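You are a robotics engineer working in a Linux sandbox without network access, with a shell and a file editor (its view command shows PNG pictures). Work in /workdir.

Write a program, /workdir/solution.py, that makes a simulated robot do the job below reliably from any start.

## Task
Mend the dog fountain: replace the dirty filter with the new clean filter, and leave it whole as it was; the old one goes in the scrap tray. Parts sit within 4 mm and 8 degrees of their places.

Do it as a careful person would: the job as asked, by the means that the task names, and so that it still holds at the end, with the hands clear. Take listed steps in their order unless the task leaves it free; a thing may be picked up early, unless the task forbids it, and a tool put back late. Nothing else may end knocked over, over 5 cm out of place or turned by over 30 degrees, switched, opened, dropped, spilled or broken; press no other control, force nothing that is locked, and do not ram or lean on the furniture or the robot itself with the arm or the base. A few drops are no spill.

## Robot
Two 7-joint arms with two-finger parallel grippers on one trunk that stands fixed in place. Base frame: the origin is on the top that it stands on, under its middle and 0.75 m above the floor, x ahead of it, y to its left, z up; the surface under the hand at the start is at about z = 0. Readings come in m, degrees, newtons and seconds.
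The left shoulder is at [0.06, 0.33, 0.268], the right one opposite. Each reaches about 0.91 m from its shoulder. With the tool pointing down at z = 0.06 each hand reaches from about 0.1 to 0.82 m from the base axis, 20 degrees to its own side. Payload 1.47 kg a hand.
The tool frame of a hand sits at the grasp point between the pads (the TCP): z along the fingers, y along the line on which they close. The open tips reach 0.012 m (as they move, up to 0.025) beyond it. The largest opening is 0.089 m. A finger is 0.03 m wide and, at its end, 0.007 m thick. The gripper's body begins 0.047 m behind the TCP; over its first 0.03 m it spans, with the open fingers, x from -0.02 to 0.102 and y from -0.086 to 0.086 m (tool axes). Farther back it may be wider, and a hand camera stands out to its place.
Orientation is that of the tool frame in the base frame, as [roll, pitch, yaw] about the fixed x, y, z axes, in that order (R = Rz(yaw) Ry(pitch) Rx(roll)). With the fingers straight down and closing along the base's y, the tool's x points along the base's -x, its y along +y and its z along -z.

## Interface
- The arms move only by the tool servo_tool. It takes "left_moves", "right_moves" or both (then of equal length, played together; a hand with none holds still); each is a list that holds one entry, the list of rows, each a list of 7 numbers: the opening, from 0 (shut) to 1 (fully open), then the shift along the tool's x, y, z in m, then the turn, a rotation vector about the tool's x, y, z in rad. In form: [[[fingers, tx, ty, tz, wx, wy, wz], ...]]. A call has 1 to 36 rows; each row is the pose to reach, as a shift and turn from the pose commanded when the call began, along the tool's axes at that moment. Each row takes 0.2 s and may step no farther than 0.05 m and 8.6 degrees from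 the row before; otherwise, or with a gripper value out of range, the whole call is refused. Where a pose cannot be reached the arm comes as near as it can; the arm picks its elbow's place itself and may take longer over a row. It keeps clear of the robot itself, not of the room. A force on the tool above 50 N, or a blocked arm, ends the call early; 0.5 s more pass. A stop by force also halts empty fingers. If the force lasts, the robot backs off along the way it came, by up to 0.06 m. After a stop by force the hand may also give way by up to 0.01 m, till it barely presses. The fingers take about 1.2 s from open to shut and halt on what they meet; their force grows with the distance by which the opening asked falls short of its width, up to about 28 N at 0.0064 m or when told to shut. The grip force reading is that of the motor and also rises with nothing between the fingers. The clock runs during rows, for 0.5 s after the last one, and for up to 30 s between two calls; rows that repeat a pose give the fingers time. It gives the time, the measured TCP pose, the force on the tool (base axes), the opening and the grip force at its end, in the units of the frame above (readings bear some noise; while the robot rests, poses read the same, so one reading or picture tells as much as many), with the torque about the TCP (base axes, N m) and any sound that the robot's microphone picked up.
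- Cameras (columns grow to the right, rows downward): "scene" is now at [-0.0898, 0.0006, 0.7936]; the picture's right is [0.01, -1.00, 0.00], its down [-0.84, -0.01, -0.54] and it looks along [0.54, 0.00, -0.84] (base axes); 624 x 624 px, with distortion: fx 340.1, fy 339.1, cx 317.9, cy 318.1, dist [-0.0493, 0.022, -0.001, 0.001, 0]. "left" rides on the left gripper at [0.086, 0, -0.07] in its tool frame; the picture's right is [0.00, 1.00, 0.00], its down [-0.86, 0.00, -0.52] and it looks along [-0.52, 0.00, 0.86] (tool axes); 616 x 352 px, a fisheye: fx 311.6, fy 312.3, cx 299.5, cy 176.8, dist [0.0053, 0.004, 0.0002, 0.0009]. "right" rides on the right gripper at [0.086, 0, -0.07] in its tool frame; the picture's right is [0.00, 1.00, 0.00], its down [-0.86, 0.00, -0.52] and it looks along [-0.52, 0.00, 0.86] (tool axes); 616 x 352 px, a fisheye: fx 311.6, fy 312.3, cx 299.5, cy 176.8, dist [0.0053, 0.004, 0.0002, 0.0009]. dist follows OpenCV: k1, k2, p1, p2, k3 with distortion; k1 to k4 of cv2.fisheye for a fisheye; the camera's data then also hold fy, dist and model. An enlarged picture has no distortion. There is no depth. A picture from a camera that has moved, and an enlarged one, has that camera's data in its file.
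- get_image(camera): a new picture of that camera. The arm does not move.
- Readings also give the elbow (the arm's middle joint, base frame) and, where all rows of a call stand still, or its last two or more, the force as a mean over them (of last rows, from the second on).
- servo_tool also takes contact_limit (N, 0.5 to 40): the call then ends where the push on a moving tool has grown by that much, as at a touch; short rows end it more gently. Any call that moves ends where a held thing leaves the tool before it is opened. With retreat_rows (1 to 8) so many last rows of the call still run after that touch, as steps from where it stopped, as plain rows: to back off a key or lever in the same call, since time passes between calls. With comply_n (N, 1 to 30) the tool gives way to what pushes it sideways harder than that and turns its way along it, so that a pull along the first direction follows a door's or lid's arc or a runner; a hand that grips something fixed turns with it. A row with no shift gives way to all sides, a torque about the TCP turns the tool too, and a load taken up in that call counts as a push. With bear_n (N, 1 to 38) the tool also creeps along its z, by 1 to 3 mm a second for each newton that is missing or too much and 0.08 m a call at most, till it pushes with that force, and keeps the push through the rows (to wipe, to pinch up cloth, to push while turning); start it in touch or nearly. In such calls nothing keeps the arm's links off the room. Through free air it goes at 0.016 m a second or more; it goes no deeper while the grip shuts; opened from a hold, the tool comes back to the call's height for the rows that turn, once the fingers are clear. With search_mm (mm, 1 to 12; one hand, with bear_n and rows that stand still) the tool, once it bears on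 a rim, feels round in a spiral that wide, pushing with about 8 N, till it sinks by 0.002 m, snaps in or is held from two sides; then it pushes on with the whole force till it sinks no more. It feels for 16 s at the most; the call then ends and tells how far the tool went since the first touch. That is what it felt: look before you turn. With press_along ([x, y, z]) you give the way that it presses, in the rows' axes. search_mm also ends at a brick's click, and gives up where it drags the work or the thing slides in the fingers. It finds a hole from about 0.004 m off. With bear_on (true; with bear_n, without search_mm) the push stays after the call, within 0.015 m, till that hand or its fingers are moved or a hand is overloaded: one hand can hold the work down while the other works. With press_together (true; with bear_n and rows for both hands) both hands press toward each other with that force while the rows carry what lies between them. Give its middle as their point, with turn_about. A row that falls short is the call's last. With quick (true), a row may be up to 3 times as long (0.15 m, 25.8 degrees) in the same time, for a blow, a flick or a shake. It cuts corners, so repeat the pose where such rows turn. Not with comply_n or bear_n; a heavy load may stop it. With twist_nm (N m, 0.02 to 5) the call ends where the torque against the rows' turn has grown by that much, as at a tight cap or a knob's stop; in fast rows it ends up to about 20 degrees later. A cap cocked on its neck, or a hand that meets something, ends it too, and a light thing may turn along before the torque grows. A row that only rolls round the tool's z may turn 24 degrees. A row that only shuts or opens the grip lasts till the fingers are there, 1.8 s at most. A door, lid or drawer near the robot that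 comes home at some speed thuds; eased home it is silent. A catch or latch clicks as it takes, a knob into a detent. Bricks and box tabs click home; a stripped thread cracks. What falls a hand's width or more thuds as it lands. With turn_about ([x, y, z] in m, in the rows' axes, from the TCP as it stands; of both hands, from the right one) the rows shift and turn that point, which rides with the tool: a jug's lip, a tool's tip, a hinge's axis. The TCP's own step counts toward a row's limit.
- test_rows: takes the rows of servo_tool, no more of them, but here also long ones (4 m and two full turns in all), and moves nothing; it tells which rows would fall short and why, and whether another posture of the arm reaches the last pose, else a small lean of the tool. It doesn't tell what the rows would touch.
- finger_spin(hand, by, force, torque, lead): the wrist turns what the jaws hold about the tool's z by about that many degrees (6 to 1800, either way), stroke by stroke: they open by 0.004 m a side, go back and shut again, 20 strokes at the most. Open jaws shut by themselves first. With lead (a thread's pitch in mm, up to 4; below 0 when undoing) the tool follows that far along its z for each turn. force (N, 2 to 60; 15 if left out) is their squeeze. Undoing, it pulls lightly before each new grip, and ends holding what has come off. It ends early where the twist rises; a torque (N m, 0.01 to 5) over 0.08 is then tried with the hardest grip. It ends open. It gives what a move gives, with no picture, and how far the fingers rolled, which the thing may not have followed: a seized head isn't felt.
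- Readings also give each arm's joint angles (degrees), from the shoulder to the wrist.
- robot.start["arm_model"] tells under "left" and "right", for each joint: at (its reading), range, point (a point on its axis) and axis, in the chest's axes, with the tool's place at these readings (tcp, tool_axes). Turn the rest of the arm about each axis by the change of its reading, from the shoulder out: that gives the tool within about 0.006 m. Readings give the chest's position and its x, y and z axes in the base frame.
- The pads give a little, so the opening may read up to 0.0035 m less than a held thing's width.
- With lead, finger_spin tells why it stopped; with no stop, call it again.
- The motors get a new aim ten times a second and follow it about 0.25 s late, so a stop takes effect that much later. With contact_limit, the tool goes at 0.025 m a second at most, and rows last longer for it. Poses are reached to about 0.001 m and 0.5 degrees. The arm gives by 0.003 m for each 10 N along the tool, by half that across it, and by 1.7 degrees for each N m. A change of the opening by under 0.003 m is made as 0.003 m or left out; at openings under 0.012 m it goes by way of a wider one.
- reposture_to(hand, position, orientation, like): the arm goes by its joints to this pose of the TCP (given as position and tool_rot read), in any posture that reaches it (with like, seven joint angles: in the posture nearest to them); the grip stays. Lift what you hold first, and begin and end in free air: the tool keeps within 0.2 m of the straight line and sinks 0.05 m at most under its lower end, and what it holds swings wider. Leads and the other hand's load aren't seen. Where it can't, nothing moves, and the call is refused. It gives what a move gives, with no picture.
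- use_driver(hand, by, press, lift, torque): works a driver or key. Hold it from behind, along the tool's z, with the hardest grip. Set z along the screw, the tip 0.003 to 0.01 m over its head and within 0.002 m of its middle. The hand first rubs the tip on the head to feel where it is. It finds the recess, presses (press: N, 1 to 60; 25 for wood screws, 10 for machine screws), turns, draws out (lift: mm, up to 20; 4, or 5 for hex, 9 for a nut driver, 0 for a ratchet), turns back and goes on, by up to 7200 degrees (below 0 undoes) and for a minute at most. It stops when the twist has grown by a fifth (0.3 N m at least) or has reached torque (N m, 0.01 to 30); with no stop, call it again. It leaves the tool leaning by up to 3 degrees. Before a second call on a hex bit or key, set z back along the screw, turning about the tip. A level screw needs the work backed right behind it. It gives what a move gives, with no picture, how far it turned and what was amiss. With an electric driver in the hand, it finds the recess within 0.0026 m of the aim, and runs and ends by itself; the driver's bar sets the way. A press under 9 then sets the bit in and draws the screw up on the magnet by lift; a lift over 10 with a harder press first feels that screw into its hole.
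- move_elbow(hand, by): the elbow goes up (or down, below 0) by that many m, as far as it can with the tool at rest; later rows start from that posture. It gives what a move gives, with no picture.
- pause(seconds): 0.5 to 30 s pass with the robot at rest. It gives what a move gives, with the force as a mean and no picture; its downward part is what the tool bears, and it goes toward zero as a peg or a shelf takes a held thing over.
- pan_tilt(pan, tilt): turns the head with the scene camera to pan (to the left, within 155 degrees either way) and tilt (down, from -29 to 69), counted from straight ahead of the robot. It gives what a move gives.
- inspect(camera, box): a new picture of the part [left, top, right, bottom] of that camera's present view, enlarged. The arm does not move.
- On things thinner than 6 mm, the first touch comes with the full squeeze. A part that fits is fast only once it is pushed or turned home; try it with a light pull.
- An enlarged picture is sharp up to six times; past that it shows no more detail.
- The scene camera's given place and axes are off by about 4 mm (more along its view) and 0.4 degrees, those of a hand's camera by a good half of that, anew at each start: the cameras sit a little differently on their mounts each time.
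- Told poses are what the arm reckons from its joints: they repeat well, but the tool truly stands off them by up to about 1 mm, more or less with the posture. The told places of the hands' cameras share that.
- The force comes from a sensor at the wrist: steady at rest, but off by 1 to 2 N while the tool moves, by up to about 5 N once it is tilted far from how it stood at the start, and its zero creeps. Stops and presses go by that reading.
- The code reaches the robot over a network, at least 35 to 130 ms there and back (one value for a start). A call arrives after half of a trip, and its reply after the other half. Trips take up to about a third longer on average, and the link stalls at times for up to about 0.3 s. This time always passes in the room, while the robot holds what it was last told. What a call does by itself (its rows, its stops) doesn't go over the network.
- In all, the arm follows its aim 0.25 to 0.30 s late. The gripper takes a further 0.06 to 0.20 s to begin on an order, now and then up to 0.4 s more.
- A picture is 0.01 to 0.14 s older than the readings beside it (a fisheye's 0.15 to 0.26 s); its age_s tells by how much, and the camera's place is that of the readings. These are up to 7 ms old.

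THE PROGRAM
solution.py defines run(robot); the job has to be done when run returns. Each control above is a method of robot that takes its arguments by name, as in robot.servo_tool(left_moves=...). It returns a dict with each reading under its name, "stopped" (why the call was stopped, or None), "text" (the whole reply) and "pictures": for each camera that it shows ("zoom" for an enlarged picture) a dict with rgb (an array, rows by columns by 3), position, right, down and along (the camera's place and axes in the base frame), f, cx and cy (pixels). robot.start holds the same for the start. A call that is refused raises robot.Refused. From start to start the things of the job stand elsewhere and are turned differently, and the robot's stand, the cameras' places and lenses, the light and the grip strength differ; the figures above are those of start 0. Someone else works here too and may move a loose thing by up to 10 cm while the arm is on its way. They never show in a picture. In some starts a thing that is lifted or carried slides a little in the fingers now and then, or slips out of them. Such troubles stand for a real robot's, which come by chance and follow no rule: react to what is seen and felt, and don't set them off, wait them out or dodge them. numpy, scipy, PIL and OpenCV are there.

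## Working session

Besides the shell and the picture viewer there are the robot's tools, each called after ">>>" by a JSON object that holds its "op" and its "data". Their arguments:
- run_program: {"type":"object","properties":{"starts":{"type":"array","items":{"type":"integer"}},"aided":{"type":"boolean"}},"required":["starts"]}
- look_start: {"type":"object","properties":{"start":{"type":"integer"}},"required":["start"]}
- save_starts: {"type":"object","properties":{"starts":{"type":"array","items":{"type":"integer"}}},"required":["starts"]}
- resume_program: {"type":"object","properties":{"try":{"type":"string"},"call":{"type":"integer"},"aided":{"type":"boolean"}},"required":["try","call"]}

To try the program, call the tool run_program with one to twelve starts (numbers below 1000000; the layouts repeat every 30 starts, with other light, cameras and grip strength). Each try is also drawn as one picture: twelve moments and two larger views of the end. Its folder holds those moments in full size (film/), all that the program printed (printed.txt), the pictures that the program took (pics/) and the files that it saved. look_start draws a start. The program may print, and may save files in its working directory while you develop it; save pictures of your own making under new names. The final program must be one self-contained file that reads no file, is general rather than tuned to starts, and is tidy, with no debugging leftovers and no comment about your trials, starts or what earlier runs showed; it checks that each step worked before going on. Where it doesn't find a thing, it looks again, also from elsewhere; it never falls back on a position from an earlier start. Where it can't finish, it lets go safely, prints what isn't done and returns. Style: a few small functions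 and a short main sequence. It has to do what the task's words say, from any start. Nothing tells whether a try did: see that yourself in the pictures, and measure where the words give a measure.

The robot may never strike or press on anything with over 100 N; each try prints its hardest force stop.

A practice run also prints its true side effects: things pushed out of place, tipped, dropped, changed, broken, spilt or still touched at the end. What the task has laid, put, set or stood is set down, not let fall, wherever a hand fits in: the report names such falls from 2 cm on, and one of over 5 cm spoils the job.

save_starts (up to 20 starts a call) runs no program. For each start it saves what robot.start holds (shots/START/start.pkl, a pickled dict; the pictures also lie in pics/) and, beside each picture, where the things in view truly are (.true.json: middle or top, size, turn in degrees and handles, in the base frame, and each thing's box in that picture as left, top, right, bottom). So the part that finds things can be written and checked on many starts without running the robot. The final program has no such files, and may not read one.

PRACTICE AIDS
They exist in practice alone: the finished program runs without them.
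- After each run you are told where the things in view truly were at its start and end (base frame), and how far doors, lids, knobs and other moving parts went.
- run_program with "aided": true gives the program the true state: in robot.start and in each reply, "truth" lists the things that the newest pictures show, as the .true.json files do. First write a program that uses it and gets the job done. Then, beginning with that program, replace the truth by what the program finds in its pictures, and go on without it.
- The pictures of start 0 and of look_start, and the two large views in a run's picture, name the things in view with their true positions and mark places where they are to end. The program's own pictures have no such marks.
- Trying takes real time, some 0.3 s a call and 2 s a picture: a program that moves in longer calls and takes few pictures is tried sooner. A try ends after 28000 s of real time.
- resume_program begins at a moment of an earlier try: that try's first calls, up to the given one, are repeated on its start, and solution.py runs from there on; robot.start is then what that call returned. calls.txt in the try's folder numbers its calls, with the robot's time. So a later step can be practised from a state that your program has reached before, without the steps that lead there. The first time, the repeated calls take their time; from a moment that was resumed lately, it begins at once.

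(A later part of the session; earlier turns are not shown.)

View /workdir/pics/a.png

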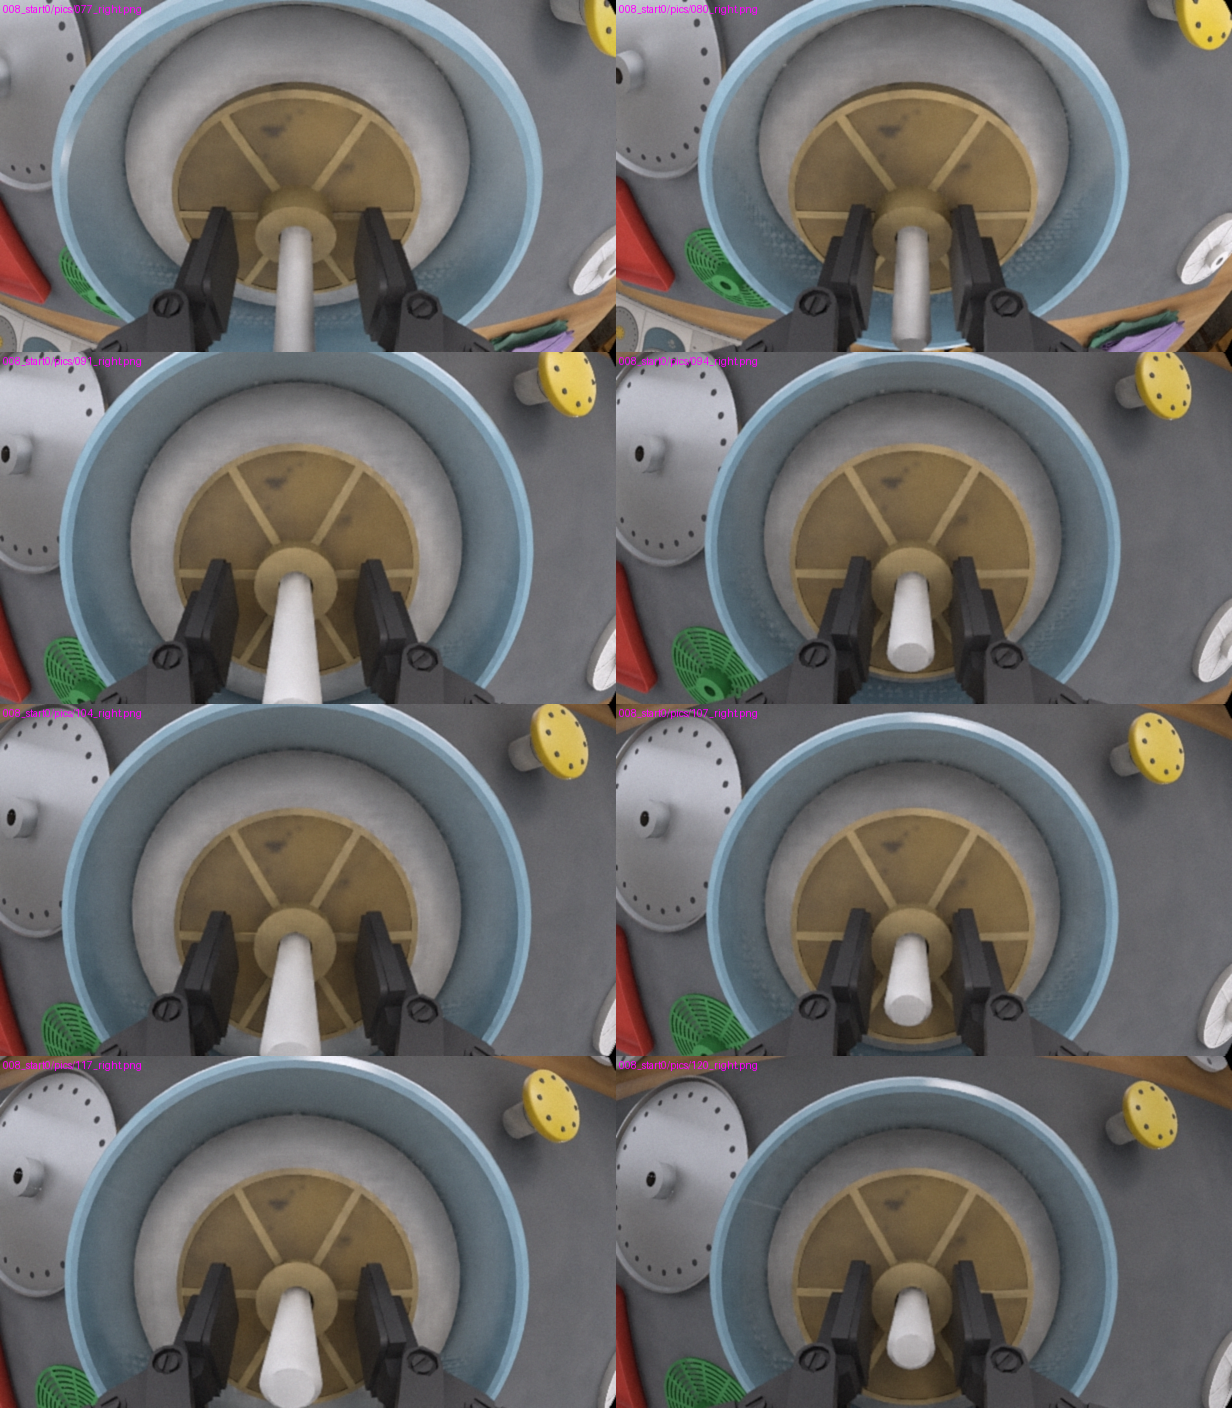

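```bash
cd /workdir; cat > aided1.py <<'EOF'
import numpy as np, cv2, pickle, re
from scipy.spatial.transform import Rotation as Rot

def attitude(yaw=0.0, lean=0.0):
    return Rot.from_euler('z', yaw, degrees=True) * Rot.from_euler('y', 180 + lean, degrees=True)

UP = np.array([0, 0, 1.0])
LOG = []
class Lost(Exception): pass

class Arm:
    def __init__(s, robot, side):
        s.robot, s.side, s.last = robot, side, robot.start
        s.opening = 1.0
        s.p, s.R = s.measured()
    def read(s, k): return s.last[f'{s.side}_{k}']
    def measured(s):
        return np.array(s.read('position')), Rot.from_euler('xyz', s.read('tool_rot'), degrees=True)
    def move(s, p=None, R=None, width=None, step=0.035, hold=0, quiet=False, **kw):
        if width is not None: s.opening = width / 0.0888
        p = s.p if p is None else np.asarray(p, float)
        R = s.R if R is None else R
        d = s.R.inv().apply(p - s.p); w = (s.R.inv() * R).as_rotvec()
        n = int(max(1, np.ceil(np.linalg.norm(d) / step), np.ceil(np.degrees(np.linalg.norm(w)) / 8)))
        n = min(n, 36 - hold)
        rows = [[s.opening, *(d * k / n), *(w * k / n)] for k in range(1, n + 1)]
        rows += [rows[-1]] * hold
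        s.last = s.robot.servo_tool(**{s.side + '_moves': [[[float(x) for x in r] for r in rows]]}, **kw)
        q, Q = s.measured()
        if s.last['stopped'] and np.linalg.norm(p - s.p) > 1e-6:
            u = (p - s.p) / np.linalg.norm(p - s.p); p = s.p + u * np.dot(q - s.p, u)
        s.p, s.R = p, R
        if np.linalg.norm(s.read('wrist_force')) < 2.8:
            if np.linalg.norm(q - p) > 0.0013: s.p = q
            if (Q * R.inv()).magnitude() > np.radians(0.6): s.R = Q
        if not quiet or s.last['stopped'] or 'heard' in s.last['text']: s.say()
        return s.last
    def say(s):
        l, h = s.last, s.side
        extra = [x for x in l['text'].split('\n') if not x.startswith(('time','left_','right_','chest','head pan','left joints','right joints','stopped'))]
        print(round(l['time'],1), h[0], l[h+'_position'], l[h+'_tool_rot'], 'F', l[h+'_wrist_force'], 'w', l[h+'_width'], 'gf', l[h+'_gripper_force'], (l['stopped'] or '')[:70], extra or '')
    def look(s, tag, name=None):
        r = s.robot.get_image(camera=s.side)
        T = {t['name']: t for t in r['truth']}
        LOG.append(dict(tag=tag, side=s.side, pic=r['pictures'][s.side], truth=T, tool=s.measured()[0], rot=s.read('tool_rot'), width=s.read('width')))
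        if name:
            t = T.get(name)
            print('  ', tag, name, t and (t['centre'], t['yaw'], t['tilt'], t['foot_top_z']), 'rel', t and np.round((np.array(t['centre']) - s.measured()[0]) * 1000))
        return T
    def tcp(s, pad, R): return np.asarray(pad) - R.apply([0, 0, 0.0253])

def foot(t): return np.array([*t['centre'][:2], t['foot_top_z'][0]])

# name: grip height of the pad end above the foot, width, lean, offset
G = {'spout head': (0.005, 0.050, 0, 0), 'spout tube': (0.008, 0.024, 0, 0), 'drinking dish': (0.006, 0.032, 0, 0),
     'hair strainer': (0.005, 0.032, 0, 0), 'dirty filter': (0.0175, 0.032, 25, 0.004), 'clean filter': (0.0175, 0.032, 25, 0.004)}

def take(a, name, near, top=0.2):
    gz, w, lean, off = G[name]; R = attitude(0, lean)
    tcp = lambda f: a.tcp(f + UP * gz, R) + R.apply([off, 0, 0])
    a.move([*a.p[:2], max(top, a.p[2])], quiet=True)
    a.move([*tcp(near)[:2], max(top, tcp(near)[2] + 0.07)], R, width=w + 0.02, quiet=True)
    a.move(tcp(near) + UP * 0.07, R, hold=1, quiet=True)
    for k in range(3):
        f = foot(a.look('above ' + name, name)[name])
        a.move(tcp(f) + UP * 0.03, R, hold=1, quiet=True)
        f2 = foot(a.look('close ' + name, name)[name])
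        if np.linalg.norm(f2 - f) < 0.002: break
        print('   MOVED', name, f, f2); near = f2; a.move(tcp(near) + UP * 0.07, R, hold=1, quiet=True)
    a.move(tcp(f), R, step=0.01, hold=1, quiet=True)
    a.move(width=0)
    return a.p - f

def pull(a):
    z0 = a.p[2]; fs = []
    for k in range(24):
        r = a.move(a.p + UP * 0.001, quiet=True); fs.append(round(-a.read('wrist_force')[2]))
        if 'pop' in r['text'] or a.measured()[0][2] > z0 + 0.006: break
    print('   PULL', fs, 'pop' in r['text'])
    a.move(a.p + UP * 0.035, step=0.004, comply_n=3, hold=1)
    a.p, a.R = a.measured()

def held(a, name):
    T = a.look('held ' + name, name)
    if a.read('width') < G[name][1] - 0.005: raise Lost(name)
    return T

def put(a, name, spot, top=0.2, low=None):
    R = attitude(0, G[name][2])
    a.move([*a.p[:2], max(top, a.p[2])], R, step=0.01)
    T = held(a, name); off = a.p - foot(T[name])
    if low: off = off + UP * 0.0305
    a.move([*(spot + off)[:2], a.p[2]]); held(a, name)
    a.move(spot + off + UP * 0.012, hold=1); held(a, name)
    a.move(spot + off - UP * 0.015, step=0.002, contact_limit=2)
    a.move(width=G[name][1] + 0.02, quiet=True)
    a.move(a.p + UP * 0.07, hold=1, quiet=True)
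    a.look('left ' + name, name)

def fit(a, name, axis, seat, low=False, press=False):
    R = attitude(0, G[name][2])
    a.move(a.p + UP * 0.03, R, step=0.01)
    T = held(a, name); off = a.p - foot(T[name]) + UP * 0.0305 * low
    a.move([*a.p[:2], 0.165 + off[2]], R)
    a.move(axis + off + UP * 0.165); a.move(axis + off + UP * 0.156, hold=1, quiet=True)
    T = held(a, name)
    if 'dog fountain' in T: axis = foot(T['dog fountain']) * [1, 1, 0]
    off2 = a.measured()[0] - foot(T[name]) + UP * 0.0305 * low
    if np.linalg.norm(off2 - off) > 0.0015: print('   SLID', name, off2 - off); off = off2
    a.move(axis + off + UP * 0.153, hold=1)
    a.move(axis + off + UP * (seat - 0.003), step=0.004, contact_limit=4)
    print('   foot at', round(a.measured()[0][2] - off[2], 4), 'seat', seat)
    if press:
        a.move(hold=12, bear_n=26); a.move(hold=4, bear_n=1)
        print('   foot at', round(a.measured()[0][2] - off[2], 4), 'seat', seat)
    a.move(width=G[name][1] + 0.02, quiet=True)
    a.p, a.R = a.measured()
    a.move([*a.p[:2], max(0.2, a.p[2] + 0.06)], step=0.02, hold=1, quiet=True)
    a.look('fitted ' + name, name)

def job(robot):
    L, Rr = Arm(robot, 'left'), Arm(robot, 'right')
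    T = {t['name']: t for t in robot.start['truth']}
    c = foot(T['drinking dish']) * [1, 1, 0]; B = c + UP * 0.006
    homeL, homeR = c + [-0.03, 0.33, 0.27], c + [-0.03, -0.3, 0.27]
    for a, o, home, sg in ((Rr, L, homeL, 1), (L, Rr, homeR, -1)):
        o.move(home, attitude(), quiet=True)
        for yaw, lean in ((0, 0), (sg * 60, 25), (-sg * 30, 25), (0, 25)):
            a.move(c + [0.0, 0, 0.24], attitude(yaw, lean), hold=1); a.look('calib')
    sh, st = B + [-0.11, 0.19, 0], B + [-0.11, 0.27, 0]
    take(L, 'spout head', foot(T['spout head']), 0.24); pull(L)
    both = held(L, 'spout head').get('spout tube', {'centre': [0, 0, 1]})['centre'][2] > 0.155
    print('   BOTH', both)
    put(L, 'spout head', sh, 0.225, low=both)
    if not both:
        take(L, 'spout tube', c + UP * 0.124); pull(L); put(L, 'spout tube', st)
    L.move([*L.p[:2], 0.25], quiet=True); L.move(homeL, quiet=True)
    sd, ss = B + [-0.07, -0.22, 0], B + [0.145, -0.19, 0]
    take(Rr, 'drinking dish', c + UP * 0.104); put(Rr, 'drinking dish', sd)
    take(Rr, 'hair strainer', c + UP * 0.082); put(Rr, 'hair strainer', ss)
    take(Rr, 'dirty filter', c + UP * 0.056); put(Rr, 'dirty filter', c + [0.1, -0.36, 0.01], 0.21)
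    Rr.move([*Rr.p[:2], 0.22], quiet=True); Rr.move(c + [0.01, 0, 0.22], hold=1, quiet=True); Rr.look('empty'); Rr.move(homeR, attitude(), quiet=True)
    take(L, 'clean filter', foot(T['clean filter'])); fit(L, 'clean filter', c, 0.056); L.move(homeL, attitude(), quiet=True)
    take(Rr, 'hair strainer', ss); fit(Rr, 'hair strainer', c, 0.082)
    take(Rr, 'drinking dish', sd); fit(Rr, 'drinking dish', c, 0.104); Rr.move(homeR, quiet=True)
    if not both:
        take(L, 'spout tube', st); fit(L, 'spout tube', c, 0.124, press=True)
        take(L, 'spout head', sh); c2 = c + UP * 0.016; fit(L, 'spout head', c2, 0.154 - 0.016, press=True)
    else:
        take(L, 'spout head', sh + UP * 0.0305); fit(L, 'spout head', c, 0.124, low=True, press=True)
    L.move(homeL)

def run(robot):
    try: job(robot)
    except Lost as e:
        print('LOST', e); robot.pause(seconds=1)
        for cam in ('scene', 'left', 'right'):
            print([(t['name'], t['centre'], t['tilt']) for t in robot.get_image(camera=cam)['truth'] if t['name'] in G])
    finally:
        pickle.dump(LOG, open('log.pkl', 'wb'))
EOF
cp aided1.py solution.py
```

```text
(no output)
```

>>> {"op": "run_program", "data": {"starts": [0,4], "aided": true}}

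```text
start 0: the program ran to its end; ended at 232 s after 186 calls; force stops 0; side effects: none; picture: runs/009_start0/film.png
truly, at the start (base frame, m): clean filter middle [0.47, 0.377, 0.019], turned 171.0 degrees; drinking dish middle [0.336, 0.0, 0.114], turned -90.0 degrees; spout tube middle [0.336, 0.0, 0.144], turned -90.0 degrees; spout head middle [0.336, 0.0, 0.166], turned -90.0 degrees; fountain scrap top [0.436, -0.36, 0.01], turned -90.0 degrees; dog fountain middle [0.336, 0.0, 0.077], turned -90.0 degrees; grey work board middle [0.366, 0.0, 0.003], turned -90.0 degrees; scrap tray middle [0.436, -0.36, 0.019], turned -90.0 degrees
truly, at the end (base frame, m): drinking dish middle [0.336, -0.001, 0.114], turned -90.0 degrees; spout tube middle [0.336, 0.0, 0.144], turned -90.0 degrees; spout head middle [0.336, 0.0, 0.166], turned -90.0 degrees; dirty filter middle [0.435, -0.36, 0.023], turned -90.0 degrees; fountain scrap top [0.436, -0.36, 0.01], turned -90.0 degrees; scrap tray middle [0.436, -0.36, 0.019], turned -90.0 degrees; dog fountain middle [0.336, 0.0, 0.077], turned -90.0 degrees; grey work board middle [0.366, 0.0, 0.003], turned -90.0 degrees
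, -0.2209, 0.0385] [-180.0, 0.0, -179.8] F [-0.6, 0.0, 0.7] w 0.032 gf 27.4  
188.8 r [0.2661, -0.221, 0.0681] [-180.0, 0.0, -179.8] F [0.0, 0.1, -1.8] w 0.032 gf 27.8  
   held drinking dish drinking dish ([0.266, -0.221, 0.046], -90.0, 0, [0.035, 0.056]) rel [ -0.   0. -22.]
190.3 r [0.2666, -0.2211, 0.198] [-180.0, 0.0, -179.8] F [-0.1, 0.1, -1.9] w 0.032 gf 27.8  
192.3 r [0.337, 0.0012, 0.1976] [-180.0, 0.0, -179.8] F [0.0, -0.1, -1.8] w 0.032 gf 28.2  
   held drinking dish drinking dish ([0.335, -0.001, 0.166], -90.0, 0, [0.156, 0.176]) rel [ -1.  -0. -23.]
194.4 r [0.3355, -0.001, 0.1853] [-180.0, 0.0, -179.8] F [-0.2, 0.2, -1.6] w 0.032 gf 27.7  
198.0 r [0.3361, -0.0004, 0.1364] [-180.0, 0.1, -179.8] F [-0.6, -0.7, 1.0] w 0.032 gf 27.8 stopped in row 14 (right hand): the force on the tool changed by as mu 
   foot at 0.1041 seat 0.104
   fitted drinking dish drinking dish ([0.335, -0.001, 0.114], -90.0, 0, [0.104, 0.124]) rel [ -1.  -0. -86.]
   above spout head spout head ([0.226, 0.19, 0.048], -90.0, 1, [0.036, 0.059]) rel [ -1.   1. -89.]
   close spout head spout head ([0.226, 0.19, 0.048], -90.0, 1, [0.036, 0.059]) rel [  0.   1. -48.]
212.4 l [0.2262, 0.189, 0.0668] [-179.9, -0.2, -179.8] F [0.2, 0.6, 0.1] w 0.0502 gf 27.5  
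213.6 l [0.226, 0.1895, 0.0971] [-179.9, -0.2, -179.8] F [0.0, -0.3, -0.4] w 0.0502 gf 27.3  
   held spout head spout head ([0.225, 0.189, 0.078], -90.0, 1, [0.066, 0.09]) rel [ -1.  -1. -19.]
215.1 l [0.2267, 0.1895, 0.2266] [-179.8, -0.1, -179.9] F [0.0, 0.3, -0.1] w 0.0502 gf 27.9  
217.3 l [0.3384, 0.0001, 0.2264] [-179.9, -0.2, -179.8] F [0.2, 0.0, -0.3] w 0.0502 gf 27.6  
   held spout head spout head ([0.337, 0.002, 0.197], -90.0, 1, [0.185, 0.209]) rel [  0.   0. -19.]
   SLID spout head [-0.001  -0.0014  0.0011]
219.4 l [0.3359, 0.0006, 0.2141] [-179.9, -0.2, -179.8] F [-0.1, 0.2, -0.3] w 0.0502 gf 27.3  
221.8 l [0.3363, -0.0001, 0.1863] [-179.9, -0.2, -179.8] F [0.5, 0.1, 0.4] w 0.0502 gf 27.5 stopped in row 8 (left hand): the force on the tool changed by as much 
   foot at 0.1244 seat 0.124
225.0 l [0.3364, -0.0005, 0.1848] [-179.9, -0.2, -179.8] F [-6.0, 9.9, 25.4] w 0.0502 gf 28.0  ['heard: snap']
226.6 l [0.3362, -0.0002, 0.1849] [-179.7, -0.1, -179.8] F [1.3, -0.8, 2.9] w 0.0502 gf 27.4  
   foot at 0.123 seat 0.124
   fitted spout head spout head ([0.336, 0.0, 0.166], -90.0, 0, [0.154, 0.177]) rel [ -0.  -0. -77.]
232.1 l [0.306, 0.3298, 0.271] [-179.8, -0.1, -179.8] F [0.3, 0.2, 0.2] w 0.07 gf 0.0

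start 4: the program ran to its end; ended at 235 s after 208 calls; force stops 0; side effects: none; picture: runs/009_start4/film.png
truly, at the start (base frame, m): clean filter middle [0.427, 0.332, 0.019], turned 140.0 degrees; drinking dish middle [0.336, 0.1, 0.114], turned -90.0 degrees; spout tube middle [0.336, 0.1, 0.144], turned -90.0 degrees; spout head middle [0.336, 0.1, 0.166], turned -90.0 degrees; fountain scrap top [0.436, -0.26, 0.01], turned -90.0 degrees; dog fountain middle [0.336, 0.1, 0.077], turned -90.0 degrees; grey work board middle [0.366, 0.1, 0.003], turned -90.0 degrees; scrap tray middle [0.436, -0.26, 0.019], turned -90.0 degrees
truly, at the end (base frame, m): drinking dish middle [0.333, 0.102, 0.114], turned -84.0 degrees; spout tube middle [0.241, 0.33, 0.026], turned -90.0 degrees; spout head middle [0.226, 0.282, 0.018], turned -83.0 degrees; dirty filter middle [0.435, -0.26, 0.023], turned -90.0 degrees; fountain scrap top [0.436, -0.26, 0.01], turned -90.0 degrees; scrap tray middle [0.436, -0.26, 0.019], turned -90.0 degrees; dog fountain middle [0.334, 0.102, 0.077], turned -90.0 degrees; grey work board middle [0.366, 0.1, 0.003], turned -90.0 degrees
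8, 0.2] w 0.0319 gf 27.6 stopped in row 4 (right hand): the force on the tool changed by as muc 
   foot at 0.1462 seat 0.082
   fitted hair strainer hair strainer ([0.333, 0.102, 0.092], -88.0, 0, [0.082, 0.102]) rel [  -2.   -1. -145.]
   above drinking dish drinking dish ([0.267, -0.12, 0.016], -90.0, 0, [0.006, 0.026]) rel [  1.   0. -91.]
   close drinking dish drinking dish ([0.267, -0.12, 0.016], -90.0, 0, [0.006, 0.026]) rel [ -0.   0. -51.]
209.1 r [0.2671, -0.1204, 0.0371] [-179.9, 0.0, 179.9] F [0.1, 0.1, 0.1] w 0.0319 gf 27.6  
210.3 r [0.2668, -0.1202, 0.0673] [180.0, 0.0, 179.9] F [-0.1, 0.1, -1.4] w 0.0319 gf 28.4  
   held drinking dish drinking dish ([0.266, -0.12, 0.047], -90.0, 0, [0.036, 0.057]) rel [ -1.   0. -20.]
211.8 r [0.2668, -0.1209, 0.1962] [-179.9, -0.1, 179.9] F [-0.3, -0.2, -1.8] w 0.0319 gf 28.5  
214.0 r [0.337, 0.1, 0.1965] [-179.9, 0.0, -180.0] F [0.0, -0.2, -1.8] w 0.0319 gf 28.0  
   held drinking dish drinking dish ([0.337, 0.1, 0.161], -92.0, 0, [0.151, 0.172]) rel [ -0.   1. -26.]
   SLID drinking dish [-0.0009 -0.0006  0.0051]
216.1 r [0.3344, 0.1011, 0.1891] [-179.9, 0.0, 179.9] F [0.0, -0.1, -1.7] w 0.0319 gf 27.9  
219.7 r [0.3344, 0.1016, 0.1392] [-179.9, 0.0, 179.9] F [0.2, 1.1, -1.5] w 0.0316 gf 27.9 stopped in row 13 (right hand): the force on the tool changed by as mu 
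   foot at 0.1028 seat 0.104
   fitted drinking dish drinking dish ([0.333, 0.102, 0.114], -84.0, 0, [0.104, 0.124]) rel [ -1.   1. -87.]
   above spout tube spout tube ([0.241, 0.33, 0.026], -90.0, 0, [0.006, 0.046]) rel [   9.  -44. -177.]
   close spout tube spout tube ([0.241, 0.33, 0.026], -90.0, 0, [0.006, 0.046]) rel [   9.  -44. -178.]
231.5 l [0.2316, 0.3744, 0.2035] [179.8, 0.1, 179.9] F [-0.1, 0.2, 0.1] w 0.0 gf 22.7  
232.8 l [0.2315, 0.3739, 0.2339] [179.8, 0.1, 179.9] F [0.2, -0.1, 0.0] w 0.0 gf 22.8  
   held spout tube spout tube ([0.241, 0.33, 0.026], -90.0, 0, [0.006, 0.046]) rel [   9.  -44. -208.]
LOST spout tube
[('drinking dish', [0.333, 0.102, 0.114], 0), ('spout tube', [0.241, 0.33, 0.026], 0), ('spout head', [0.226, 0.282, 0.018], 0), ('dirty filter', [0.435, -0.26, 0.023], 0)]
[('drinking dish', [0.333, 0.102, 0.114], 0), ('spout tube', [0.241, 0.33, 0.026], 0), ('spout head', [0.226, 0.282, 0.018], 0), ('dirty filter', [0.435, -0.26, 0.023], 0)]
[('drinking dish', [0.333, 0.102, 0.114], 0), ('spout tube', [0.241, 0.33, 0.026], 0), ('spout head', [0.226, 0.282, 0.018], 0), ('dirty filter', [0.435, -0.26, 0.023], 0)]
```

```bash
cd /workdir; sed -n '9,200p' runs/009_start4/printed.txt | cut -c1-150 | sed 's/stopped in row/STOP/; s/ gf [0-9.]*//' | head -135
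```

```text
   above spout head spout head ([0.336, 0.1, 0.166], -90.0, 0, [0.155, 0.178]) rel [  0.  -1. -90.]
   close spout head spout head ([0.336, 0.1, 0.166], -90.0, 0, [0.155, 0.178]) rel [  0.  -0. -49.]
33.6 l [0.3358, 0.0998, 0.1857] [-179.9, 0.0, -179.8] F [0.0, -0.2, 0.2] w 0.0501  
42.6 l [0.3355, 0.1003, 0.1941] [-179.7, 0.1, -179.8] F [0.9, -1.2, 1.0] w 0.0501  ['heard: pop']
   PULL [3, 6, 8, 10, 10, 12, 14, 16, -1] True
45.3 l [0.3355, 0.1002, 0.2282] [-179.8, 0.0, -179.8] F [0.2, 0.0, -0.2] w 0.0501  
   held spout head spout head ([0.336, 0.1, 0.209], -90.0, 0, [0.197, 0.22]) rel [  1.  -0. -19.]
   BOTH False
47.0 l [0.3355, 0.1003, 0.2295] [179.7, 0.0, 179.7] F [-0.1, -0.2, 0.1] w 0.0501  
   held spout head spout head ([0.336, 0.1, 0.21], -91.0, 1, [0.198, 0.222]) rel [  1.  -0. -20.]
49.1 l [0.2258, 0.2905, 0.2294] [179.7, 0.1, 179.7] F [-0.1, -0.1, -0.1] w 0.0501  
   held spout head spout head ([0.226, 0.291, 0.21], -90.0, 1, [0.198, 0.222]) rel [  0.   1. -19.]
51.6 l [0.2261, 0.2904, 0.1324] [179.8, 0.0, 179.7] F [-0.1, -0.1, -0.1] w 0.0501  ["left hand out of reach, approached as far as the arm can:
   held spout head spout head ([0.226, 0.291, 0.113], -90.0, 1, [0.101, 0.125]) rel [ -0.   1. -19.]
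52.7 l [0.2261, 0.2905, 0.1327] [179.8, 0.0, 179.7] F [0.0, -0.1, -0.1] w 0.0501  ["left hand out of reach, approached as far as the arm can: 
   left spout head spout head ([0.226, 0.282, 0.018], -83.0, 0, [0.006, 0.029]) rel [  -0.   -9. -184.]
   above spout tube spout tube ([0.336, 0.1, 0.144], -90.0, 0, [0.124, 0.164]) rel [ -0.  -1. -84.]
   close spout tube spout tube ([0.336, 0.1, 0.144], -90.0, 0, [0.124, 0.164]) rel [  0.  -0. -44.]
64.4 l [0.336, 0.0999, 0.1577] [179.9, 0.0, 179.7] F [-0.3, -2.4, 0.2] w 0.0241  
71.9 l [0.3345, 0.1014, 0.1659] [179.5, -0.3, 179.7] F [-7.0, 4.8, -2.8] w 0.0241  ['heard: pop']
   PULL [0, 1, 3, 6, 8, 9, 10, 12, 3] True
74.5 l [0.3311, 0.1039, 0.2017] [-177.8, 3.4, 179.8] F [-0.1, -0.1, 0.0] w 0.0241  
75.3 l [0.3312, 0.104, 0.2014] [-179.9, 0.2, -179.7] F [-0.3, -0.1, 0.0] w 0.0241  
   held spout tube spout tube ([0.331, 0.104, 0.188], -90.0, 0, [0.168, 0.208]) rel [ -0.   0. -13.]
77.7 l [0.2406, 0.33, 0.2009] [-179.9, 0.2, -179.8] F [-0.1, -0.1, 0.1] w 0.0241  ["left hand out of reach, approached as far as the arm can: 
   held spout tube spout tube ([0.24, 0.33, 0.188], -90.0, 0, [0.168, 0.208]) rel [ -1.   0. -13.]
78.6 l [0.2409, 0.3298, 0.2012] [-179.9, 0.2, -179.8] F [0.0, -0.1, 0.0] w 0.0241  ["left hand out of reach, approached as far as the arm can:
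   held spout tube spout tube ([0.24, 0.33, 0.188], -90.0, 0, [0.168, 0.208]) rel [ -1.   0. -13.]
79.5 l [0.2409, 0.3297, 0.2012] [-179.9, 0.2, -179.8] F [0.0, -0.1, 0.0] w 0.0241  ["left hand out of reach, approached as far as the arm can:
80.7 l [0.2409, 0.3298, 0.2012] [-179.9, 0.2, -179.8] F [-0.1, -0.1, 0.2] w 0.044  ['heard: thud']
   left spout tube spout tube ([0.241, 0.33, 0.026], -90.0, 0, [0.006, 0.046]) rel [   1.   -0. -245.]
   above drinking dish drinking dish ([0.334, 0.102, 0.114], -90.0, 0, [0.104, 0.124]) rel [ -2.   2. -91.]
   close drinking dish drinking dish ([0.334, 0.102, 0.114], -90.0, 0, [0.104, 0.124]) rel [  0.   0. -51.]
92.9 r [0.3331, 0.1021, 0.1358] [-180.0, 0.0, 179.8] F [0.2, 0.0, 0.4] w 0.0319  
94.9 r [0.3333, 0.1026, 0.2004] [179.9, 0.0, 179.8] F [0.0, 0.0, -1.6] w 0.0319  
   held drinking dish drinking dish ([0.334, 0.103, 0.178], -90.0, 0, [0.168, 0.189]) rel [  1.   0. -22.]
97.0 r [0.2652, -0.1211, 0.1996] [179.9, 0.0, 179.8] F [-0.2, 0.1, -1.5] w 0.0319  
   held drinking dish drinking dish ([0.266, -0.121, 0.174], -90.0, 0, [0.164, 0.184]) rel [  1.   0. -26.]
98.9 r [0.2653, -0.1203, 0.0501] [179.9, 0.1, 179.8] F [0.0, 0.2, -1.2] w 0.0319  
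   held drinking dish drinking dish ([0.266, -0.12, 0.024], -90.0, 0, [0.014, 0.035]) rel [  1.   0. -26.]
100.8 r [0.2656, -0.1205, 0.0415] [-180.0, 0.0, 179.9] F [-0.5, -0.3, 0.3] w 0.0319 STOP 6 (right hand): the force on the tool chang
   left drinking dish drinking dish ([0.267, -0.12, 0.016], -90.0, 0, [0.006, 0.026]) rel [  2.   1. -96.]
   above hair strainer hair strainer ([0.334, 0.102, 0.092], -90.0, 0, [0.082, 0.102]) rel [ -2.   2. -90.]
   close hair strainer hair strainer ([0.334, 0.102, 0.092], -90.0, 0, [0.082, 0.102]) rel [  0.  -0. -50.]
112.2 r [0.3335, 0.1019, 0.1124] [-180.0, 0.0, 179.9] F [-0.1, 0.0, 0.1] w 0.0319  
114.6 r [0.3335, 0.1023, 0.2005] [179.9, 0.0, 179.9] F [0.2, -0.3, -0.3] w 0.0319  
   held hair strainer hair strainer ([0.335, 0.102, 0.181], -90.0, 0, [0.17, 0.191]) rel [  2.  -0. -20.]
116.7 r [0.48, -0.0902, 0.2] [179.9, 0.0, 179.9] F [0.1, -0.3, 0.1] w 0.0319  
   held hair strainer hair strainer ([0.481, -0.091, 0.18], -90.0, 0, [0.169, 0.19]) rel [  1.  -1. -20.]
118.7 r [0.4796, -0.0896, 0.0479] [179.9, 0.0, 179.9] F [-0.1, 0.0, -0.1] w 0.0319  
   held hair strainer hair strainer ([0.48, -0.09, 0.027], -90.0, 0, [0.017, 0.037]) rel [  0.  -0. -21.]
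121.0 r [0.4796, -0.0895, 0.0366] [179.9, 0.0, 179.9] F [0.3, -0.1, 0.7] w 0.0319 STOP 8 (right hand): the force on the tool changed
   left hair strainer hair strainer ([0.48, -0.09, 0.016], -90.0, 0, [0.006, 0.026]) rel [  0.  -0. -91.]
   above dirty filter dirty filter ([0.334, 0.102, 0.069], -90.0, 0, [0.056, 0.082]) rel [ -9.   2. -99.]
   close dirty filter dirty filter ([0.334, 0.102, 0.069], -90.0, 0, [0.056, 0.082]) rel [ -6.  -1. -59.]
132.3 r [0.3407, 0.1024, 0.098] [-179.8, -24.8, 179.8] F [-0.1, -0.3, 0.2] w 0.0319  
135.4 r [0.3412, 0.102, 0.2098] [-179.9, -25.2, 179.8] F [-0.1, -0.1, -1.2] w 0.0319  
   held dirty filter dirty filter ([0.334, 0.102, 0.181], -90.0, 0, [0.168, 0.194]) rel [ -7.   0. -29.]
138.4 r [0.4425, -0.2597, 0.2099] [180.0, -25.2, 179.9] F [0.0, -0.2, -1.0] w 0.0319  
   held dirty filter dirty filter ([0.435, -0.26, 0.181], -90.0, 0, [0.167, 0.194]) rel [ -8.  -0. -29.]
140.3 r [0.4424, -0.2593, 0.0633] [-179.9, -25.2, 179.8] F [0.0, -0.1, -0.9] w 0.0319  
   held dirty filter dirty filter ([0.435, -0.26, 0.034], -90.0, 0, [0.021, 0.048]) rel [ -7.  -1. -29.]
142.6 r [0.4425, -0.2598, 0.052] [-179.9, -25.2, 179.8] F [0.1, -0.4, -0.3] w 0.0319 STOP 8 (right hand): the force on the tool chan
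   left dirty filter dirty filter ([0.435, -0.26, 0.023], -90.0, 0, [0.01, 0.036]) rel [ -7.  -1. -99.]
   above clean filter clean filter ([0.427, 0.332, 0.019], 140.0, 0, [0.006, 0.032]) rel [  -8.    0. -100.]
   close clean filter clean filter ([0.427, 0.332, 0.019], 140.0, 0, [0.006, 0.032]) rel [ -7.   0. -60.]
161.0 l [0.4349, 0.3317, 0.049] [-179.7, -24.8, -179.8] F [-0.3, -0.2, 1.0] w 0.0316  
162.4 l [0.4348, 0.3316, 0.0788] [-179.7, -24.8, -179.8] F [-0.1, -0.1, -0.3] w 0.0316  
   held clean filter clean filter ([0.427, 0.331, 0.049], 140.0, 0, [0.036, 0.062]) rel [ -8.  -1. -30.]
164.0 l [0.4342, 0.3322, 0.2085] [-179.7, -24.7, -179.8] F [0.1, -0.4, 0.0] w 0.0316  
166.2 l [0.3434, 0.1, 0.2062] [-179.8, -24.8, -179.8] F [-0.2, -0.2, -0.3] w 0.0316  
   held clean filter clean filter ([0.336, 0.101, 0.168], 140.0, 0, [0.155, 0.181]) rel [ -8.   0. -30.]
   SLID clean filter [ 0.00063299 -0.0011      0.00097994]
168.3 l [0.3424, 0.1024, 0.1962] [-179.7, -24.8, -179.8] F [-0.1, -0.4, -0.2] w 0.0316  
173.3 l [0.3422, 0.1024, 0.1165] [-179.7, -24.8, -179.8] F [-1.0, -0.3, -0.4] w 0.0316 STOP 22 (left hand): the force on the tool ch
   foot at 0.0734 seat 0.056
   fitted clean filter clean filter ([0.334, 0.102, 0.069], 141.0, 0, [0.056, 0.082]) rel [  -9.    0. -130.]
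   above hair strainer hair strainer ([0.48, -0.09, 0.016], -90.0, 0, [0.006, 0.026]) rel [ -2.   1. -90.]
   close hair strainer hair strainer ([0.48, -0.09, 0.016], -90.0, 0, [0.006, 0.026]) rel [  0.   1. -50.]
189.3 r [0.4803, -0.0905, 0.0359] [-180.0, -0.1, 179.9] F [-0.2, 0.3, 0.3] w 0.0319  
190.6 r [0.4796, -0.0903, 0.0665] [-179.9, -0.1, 179.8] F [0.0, -0.1, -0.6] w 0.0319  
   held hair strainer hair strainer ([0.48, -0.091, 0.046], -90.0, 0, [0.036, 0.057]) rel [  0.  -1. -21.]
192.1 r [0.48, -0.0906, 0.1955] [-179.9, -0.2, 179.9] F [0.0, 0.4, -0.6] w 0.0319  
194.1 r [0.3363, 0.1012, 0.1951] [-179.8, -0.1, 179.9] F [-0.2, 0.1, -0.2] w 0.0319  
   held hair strainer hair strainer ([0.336, 0.101, 0.166], -90.0, 0, [0.156, 0.176]) rel [ -0.   0. -20.]
196.3 r [0.3348, 0.1031, 0.1829] [-179.8, -0.1, 179.9] F [0.0, -0.1, -0.3] w 0.0319  
197.6 r [0.3344, 0.1035, 0.1765] [-179.8, -0.2, 179.9] F [-0.8, -0.8, 0.2] w 0.0319 STOP 4 (right hand): the force on the tool chang
   foot at 0.1462 seat 0.082
   fitted hair strainer hair strainer ([0.333, 0.102, 0.092], -88.0, 0, [0.082, 0.102]) rel [  -2.   -1. -145.]
   above drinking dish drinking dish ([0.267, -0.12, 0.016], -90.0, 0, [0.006, 0.026]) rel [  1.   0. -91.]
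   close drinking dish drinking dish ([0.267, -0.12, 0.016], -90.0, 0, [0.006, 0.026]) rel [ -0.   0. -51.]
209.1 r [0.2671, -0.1204, 0.0371] [-179.9, 0.0, 179.9] F [0.1, 0.1, 0.1] w 0.0319  
210.3 r [0.2668, -0.1202, 0.0673] [180.0, 0.0, 179.9] F [-0.1, 0.1, -1.4] w 0.0319  
   held drinking dish drinking dish ([0.266, -0.12, 0.047], -90.0, 0, [0.036, 0.057]) rel [ -1.   0. -20.]
211.8 r [0.2668, -0.1209, 0.1962] [-179.9, -0.1, 179.9] F [-0.3, -0.2, -1.8] w 0.0319  
214.0 r [0.337, 0.1, 0.1965] [-179.9, 0.0, -180.0] F [0.0, -0.2, -1.8] w 0.0319  
   held drinking dish drinking dish ([0.337, 0.1, 0.161], -92.0, 0, [0.151, 0.172]) rel [ -0.   1. -26.]
   SLID drinking dish [-0.0009 -0.0006  0.0051]
216.1 r [0.3344, 0.1011, 0.1891] [-179.9, 0.0, 179.9] F [0.0, -0.1, -1.7] w 0.0319  
219.7 r [0.3344, 0.1016, 0.1392] [-179.9, 0.0, 179.9] F [0.2, 1.1, -1.5] w 0.0316 STOP 13 (right hand): the force on the tool change
   foot at 0.1028 seat 0.104
   fitted drinking dish drinking dish ([0.333, 0.102, 0.114], -84.0, 0, [0.104, 0.124]) rel [ -1.   1. -87.]
   above spout tube spout tube ([0.241, 0.33, 0.026], -90.0, 0, [0.006, 0.046]) rel [   9.  -44. -177.]
   close spout tube spout tube ([0.241, 0.33, 0.026], -90.0, 0, [0.006, 0.046]) rel [   9.  -44. -178.]
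231.5 l [0.2316, 0.3744, 0.2035] [179.8, 0.1, 179.9] F [-0.1, 0.2, 0.1] w 0.0  
232.8 l [0.2315, 0.3739, 0.2339] [179.8, 0.1, 179.9] F [0.2, -0.1, 0.0] w 0.0  
   held spout tube spout tube ([0.241, 0.33, 0.026], -90.0, 0, [0.006, 0.046]) rel [   9.  -44. -208.]
LOST spout tube
[('drinking dish', [0.333, 0.102, 0.114], 0), ('spout tube', [0.241, 0.33, 0.026], 0), ('spout head', [0.226, 0.282, 0.018], 0), ('dirty filter', [0.4
[('drinking dish', [0.333, 0.102, 0.114], 0), ('spout tube', [0.241, 0.33, 0.026], 0), ('spout head', [0.226, 0.282, 0.018], 0), ('dirty filter', [0.4
[('drinking dish', [0.333, 0.102, 0.114], 0), ('spout tube', [0.241, 0.33, 0.026], 0), ('spout head', [0.226, 0.282, 0.018], 0), ('dirty filter', [0.4
```

```bash
cd /workdir; grep -m2 'out of reach' runs/009_start4/printed.txt | cut -c100-600; sed '/^def job/,$d' aided1.py > lib1.py; cat lib1.py > solution.py; cat >> solution.py <<'EOF'
def run(robot):
    L, Rr = Arm(robot, 'left'), Arm(robot, 'right')
    T = {t['name']: t for t in robot.start['truth']}
    c = foot(T['drinking dish']) * [1, 1, 0]
    L.move([0.36, 0.33, 0.25], attitude()); Rr.move([0.36, -0.33, 0.25], attitude())
    first = True
    for a, sg in ((L, 1), (Rr, -1)):
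      for yaw, lean in ((0, 0), (0, 25), (60, 0), (-60, 0)):
        for ang in (-60, -30, 0, 40):
            out = []
            for rad in (0.16, 0.18, 0.2, 0.22, 0.24):
                p = np.array([0.06 + rad*np.cos(np.radians(ang)), sg*(0.33 + rad*np.sin(np.radians(ang))), 0.2])
                R = attitude(yaw, lean); w = list((a.R.inv()*R).as_rotvec())
                rows = [[1.0, *a.R.inv().apply(q - a.p), *w] for q in (p, p*[1,1,0]+UP*0.03)]
                r = robot.test_rows(**{a.side+'_moves': [[[float(x) for x in r] for r in rows]]})
                if first or (rad == 0.24 and ang==0 and yaw==0 and lean==0): print(r); first = False
                out.append('short' in r['text'] and 'no row' not in r['text'].lower())
                out[-1] = r['text'][:14]
            print(a.side, yaw, lean, ang, out)
EOF
```

```text
and out of reach, approached as far as the arm can: row 4 (row 4: the arm would meet the robot's body; short by 0.023 m and 0.0 degrees)"]
nd out of reach, approached as far as the arm can: row 2 (row 2: the arm would meet the robot's body; short by 0.006 m and 0.0 degrees)"]
```

>>> {"op": "run_program", "data": {"starts": [4], "aided": true}}

```text
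start 4: the program ran to its end; ended at 17 s after 162 calls; force stops 0; side effects: none; picture: runs/010_start4/film.png
truly, at the start (base frame, m): clean filter middle [0.427, 0.332, 0.019], turned 140.0 degrees; drinking dish middle [0.336, 0.1, 0.114], turned -90.0 degrees; spout tube middle [0.336, 0.1, 0.144], turned -90.0 degrees; spout head middle [0.336, 0.1, 0.166], turned -90.0 degrees; fountain scrap top [0.436, -0.26, 0.01], turned -90.0 degrees; dog fountain middle [0.336, 0.1, 0.077], turned -90.0 degrees; grey work board middle [0.366, 0.1, 0.003], turned -90.0 degrees; scrap tray middle [0.436, -0.26, 0.019], turned -90.0 degrees
truly, at the end (base frame, m): clean filter middle [0.427, 0.332, 0.019], turned 140.0 degrees; drinking dish middle [0.336, 0.1, 0.114], turned -90.0 degrees; spout tube middle [0.336, 0.1, 0.144], turned -90.0 degrees; spout head middle [0.336, 0.1, 0.166], turned -90.0 degrees; fountain scrap top [0.436, -0.26, 0.01], turned -90.0 degrees; scrap tray middle [0.436, -0.26, 0.019], turned -90.0 degrees; dog fountain middle [0.336, 0.1, 0.077], turned -90.0 degrees; grey work board middle [0.366, 0.1, 0.003], turned -90.0 degrees; dog fountain leaflet middle [0.747, -0.233, 0.133], turned -95.0 degrees; folded purple t-shirt middle [0.715, 0.445, 0.031], turned 91.0 degrees; folded green t-shirt middle [0.705, 0.44, 0.01], turned 89.0 degrees
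0, 'foot_top_z': [0.155, 0.178]}, {'name': 'fountain scrap', 'top': [0.436, -0.26, 0.01], 'size': [0.144, 0.144], 'yaw': -90.0}, {'name': 'scrap tray', 'centre': [0.436, -0.26, 0.019], 'size': [0.15, 0.15, 0.025], 'yaw': -90.0, 'tilt': 0, 'foot_top_z': [0.006, 0.031]}, {'name': 'dog fountain', 'centre': [0.336, 0.1, 0.077], 'size': [0.184, 0.184, 0.142], 'yaw': -90.0, 'tilt': 0, 'foot_top_z': [0.006, 0.148]}, {'name': 'grey work board', 'centre': [0.366, 0.1, 0.003], 'size': [0.92, 0.4, 0.006], 'yaw': -90.0, 'tilt': 0, 'foot_top_z': [0.0, 0.006]}, {'name': 'dog fountain leaflet', 'centre': [0.747, -0.233, 0.133], 'size': [0.42, 0.193, 0.265], 'yaw': -95.0, 'tilt': 0, 'foot_top_z': [0.0, 0.265]}, {'name': 'folded purple t-shirt', 'centre': [0.715, 0.445, 0.031], 'size': [0.189, 0.229, 0.021], 'yaw': 91.0, 'tilt': 0, 'foot_top_z': [0.021, 0.042]}, {'name': 'folded green t-shirt', 'centre': [0.705, 0.44, 0.01], 'size': [0.189, 0.229, 0.021], 'yaw': 89.0, 'tilt': 0, 'foot_top_z': [-0.002, 0.022]}], 'pictures': {}}
right 0 0 0 ['right hand wou', 'right hand wou', 'every row is i', 'every row is i', 'every row is i']
right 0 0 40 ['right hand wou', 'every row is i', 'every row is i', 'every row is i', 'every row is i']
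right 0 25 -60 ['every row is i', 'every row is i', 'every row is i', 'every row is i', 'every row is i']
right 0 25 -30 ['every row is i', 'every row is i', 'every row is i', 'every row is i', 'every row is i']
right 0 25 0 ['every row is i', 'every row is i', 'every row is i', 'every row is i', 'every row is i']
right 0 25 40 ['every row is i', 'every row is i', 'every row is i', 'every row is i', 'every row is i']
right 60 0 -60 ['right hand wou', 'right hand wou', 'every row is i', 'every row is i', 'every row is i']
right 60 0 -30 ['right hand wou', 'every row is i', 'every row is i', 'every row is i', 'every row is i']
right 60 0 0 ['right hand wou', 'right hand wou', 'right hand wou', 'right hand wou', 'right hand wou']
right 60 0 40 ['right hand wou', 'right hand wou', 'right hand wou', 'right hand wou', 'right hand wou']
right -60 0 -60 ['right hand wou', 'every row is i', 'every row is i', 'every row is i', 'every row is i']
right -60 0 -30 ['right hand wou', 'every row is i', 'every row is i', 'every row is i', 'every row is i']
right -60 0 0 ['right hand wou', 'every row is i', 'every row is i', 'every row is i', 'every row is i']
right -60 0 40 ['right hand wou', 'every row is i', 'every row is i', 'every row is i', 'every row is i']
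```

```bash
cd /workdir; cut -c1-700 runs/010_start4/printed.txt
```

```text
1.4 l [0.36, 0.3303, 0.2501] [-179.9, -0.1, -180.0] F [-0.2, -0.2, 0.1] w 0.0888 gf 0.0  
3.8 r [0.3594, -0.33, 0.2499] [179.9, 0.0, -180.0] F [0.0, -0.1, 0.0] w 0.0888 gf 0.0  
{'stopped': None, 'text': 'left hand would fall short: row 2 (row 2: joint 2, 4 at its end (1 is at the shoulder); short by 0.033 m and 0.0 degrees; another posture of the arm reaches the last pose)', 'left hand would fall short': 'row 2 (row 2: joint 2, 4 at its end (1 is at the shoulder); short by 0.033 m and 0.0 degrees; another posture of the arm reaches the last pose)', 'truth': [{'name': 'clean filter', 'centre': [0.427, 0.332, 0.019], 'size': [0.11, 0.11, 0.026], 'yaw': 140.0, 'tilt': 0, 'foot_top_z': [0.006, 0.032]}, {'name': 'drinking dish', 'centre': [0.336, 0.1, 0.114], 'size': [0.194, 0.194, 0.02], 'yaw': -90.0, 'tilt': 0, 'foot_top_z': [0.104, 0.124]}, {'name': 'spout tube', 'ce
left 0 0 -60 ['left hand woul', 'every row is i', 'every row is i', 'every row is i', 'every row is i']
left 0 0 -30 ['left hand woul', 'every row is i', 'every row is i', 'every row is i', 'every row is i']
{'stopped': None, 'text': 'every row is in reach', 'every row is in reach': '', 'truth': [{'name': 'clean filter', 'centre': [0.427, 0.332, 0.019], 'size': [0.11, 0.11, 0.026], 'yaw': 140.0, 'tilt': 0, 'foot_top_z': [0.006, 0.032]}, {'name': 'drinking dish', 'centre': [0.336, 0.1, 0.114], 'size': [0.194, 0.194, 0.02], 'yaw': -90.0, 'tilt': 0, 'foot_top_z': [0.104, 0.124]}, {'name': 'spout tube', 'centre': [0.336, 0.1, 0.144], 'size': [0.024, 0.024, 0.04], 'yaw': -90.0, 'tilt': 0, 'foot_top_z': [0.124, 0.164]}, {'name': 'spout head', 'centre': [0.336, 0.1, 0.166], 'size': [0.05, 0.05, 0.023], 'yaw': -90.0, 'tilt': 0, 'foot_top_z':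 [0.155, 0.178]}, {'name': 'fountain scrap', 'top': [0.436, -0.
left 0 0 0 ['left hand woul', 'left hand woul', 'every row is i', 'every row is i', 'every row is i']
left 0 0 40 ['left hand woul', 'every row is i', 'every row is i', 'every row is i', 'every row is i']
left 0 25 -60 ['every row is i', 'every row is i', 'every row is i', 'every row is i', 'every row is i']
left 0 25 -30 ['every row is i', 'every row is i', 'every row is i', 'every row is i', 'every row is i']
left 0 25 0 ['every row is i', 'every row is i', 'every row is i', 'every row is i', 'every row is i']
left 0 25 40 ['every row is i', 'every row is i', 'every row is i', 'every row is i', 'every row is i']
left 60 0 -60 ['left hand woul', 'every row is i', 'every row is i', 'every row is i', 'every row is i']
left 60 0 -30 ['left hand woul', 'every row is i', 'every row is i', 'every row is i', 'every row is i']
left 60 0 0 ['left hand woul', 'every row is i', 'every row is i', 'every row is i', 'every row is i']
left 60 0 40 ['left hand woul', 'every row is i', 'every row is i', 'every row is i', 'every row is i']
left -60 0 -60 ['left hand woul', 'left hand woul', 'every row is i', 'every row is i', 'every row is i']
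left -60 0 -30 ['left hand woul', 'every row is i', 'every row is i', 'every row is i', 'every row is i']
left -60 0 0 ['left hand woul', 'left hand woul', 'left hand woul', 'left hand woul', 'left hand woul']
left -60 0 40 ['left hand woul', 'left hand woul', 'left hand woul', 'left hand woul', 'left hand woul']
right 0 0 -60 ['right hand wou', 'every row is i', 'every row is i', 'every row is i', 'every row is i']
right 0 0 -30 ['right hand wou', 'every row is i', 'every row is i', 'every row is i', 'every row is i']
{'stopped': None, 'text': 'every row is in reach', 'every row is in reach': '', 'truth': [{'name': 'clean filter', 'centre': [0.427, 0.332, 0.019], 'size': [0.11, 0.11, 0.026], 'yaw': 140.0, 'tilt': 0, 'foot_top_z': [0.006, 0.032]}, {'name': 'drinking dish', 'centre': [0.336, 0.1, 0.114], 'size': [0.194, 0.194, 0.02], 'yaw': -90.0, 'tilt': 0, 'foot_top_z': [0.104, 0.124]}, {'name': 'spout tube', 'centre': [0.336, 0.1, 0.144], 'size': [0.024, 0.024, 0.04], 'yaw': -90.0, 'tilt': 0, 'foot_top_z': [0.124, 0.164]}, {'name': 'spout head', 'centre': [0.336, 0.1, 0.166], 'size': [0.05, 0.05, 0.023], 'yaw': -90.0, 'tilt': 0, 'foot_top_z': [0.155, 0.178]}, {'name': 'fountain scrap', 'top': [0.436, -0.
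right 0 0 0 ['right hand wou', 'right hand wou', 'every row is i', 'every row is i', 'every row is i']
right 0 0 40 ['right hand wou', 'every row is i', 'every row is i', 'every row is i', 'every row is i']
right 0 25 -60 ['every row is i', 'every row is i', 'every row is i', 'every row is i', 'every row is i']
right 0 25 -30 ['every row is i', 'every row is i', 'every row is i', 'every row is i', 'every row is i']
right 0 25 0 ['every row is i', 'every row is i', 'every row is i', 'every row is i', 'every row is i']
right 0 25 40 ['every row is i', 'every row is i', 'every row is i', 'every row is i', 'every row is i']
right 60 0 -60 ['right hand wou', 'right hand wou', 'every row is i', 'every row is i', 'every row is i']
right 60 0 -30 ['right hand wou', 'every row is i', 'every row is i', 'every row is i', 'every row is i']
right 60 0 0 ['right hand wou', 'right hand wou', 'right hand wou', 'right hand wou', 'right hand wou']
right 60 0 40 ['right hand wou', 'right hand wou', 'right hand wou', 'right hand wou', 'right hand wou']
right -60 0 -60 ['right hand wou', 'every row is i', 'every row is i', 'every row is i', 'every row is i']
right -60 0 -30 ['right hand wou', 'every row is i', 'every row is i', 'every row is i', 'every row is i']
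right -60 0 0 ['right hand wou', 'every row is i', 'every row is i', 'every row is i', 'every row is i']
right -60 0 40 ['right hand wou', 'every row is i', 'every row is i', 'every row is i', 'every row is i']
```

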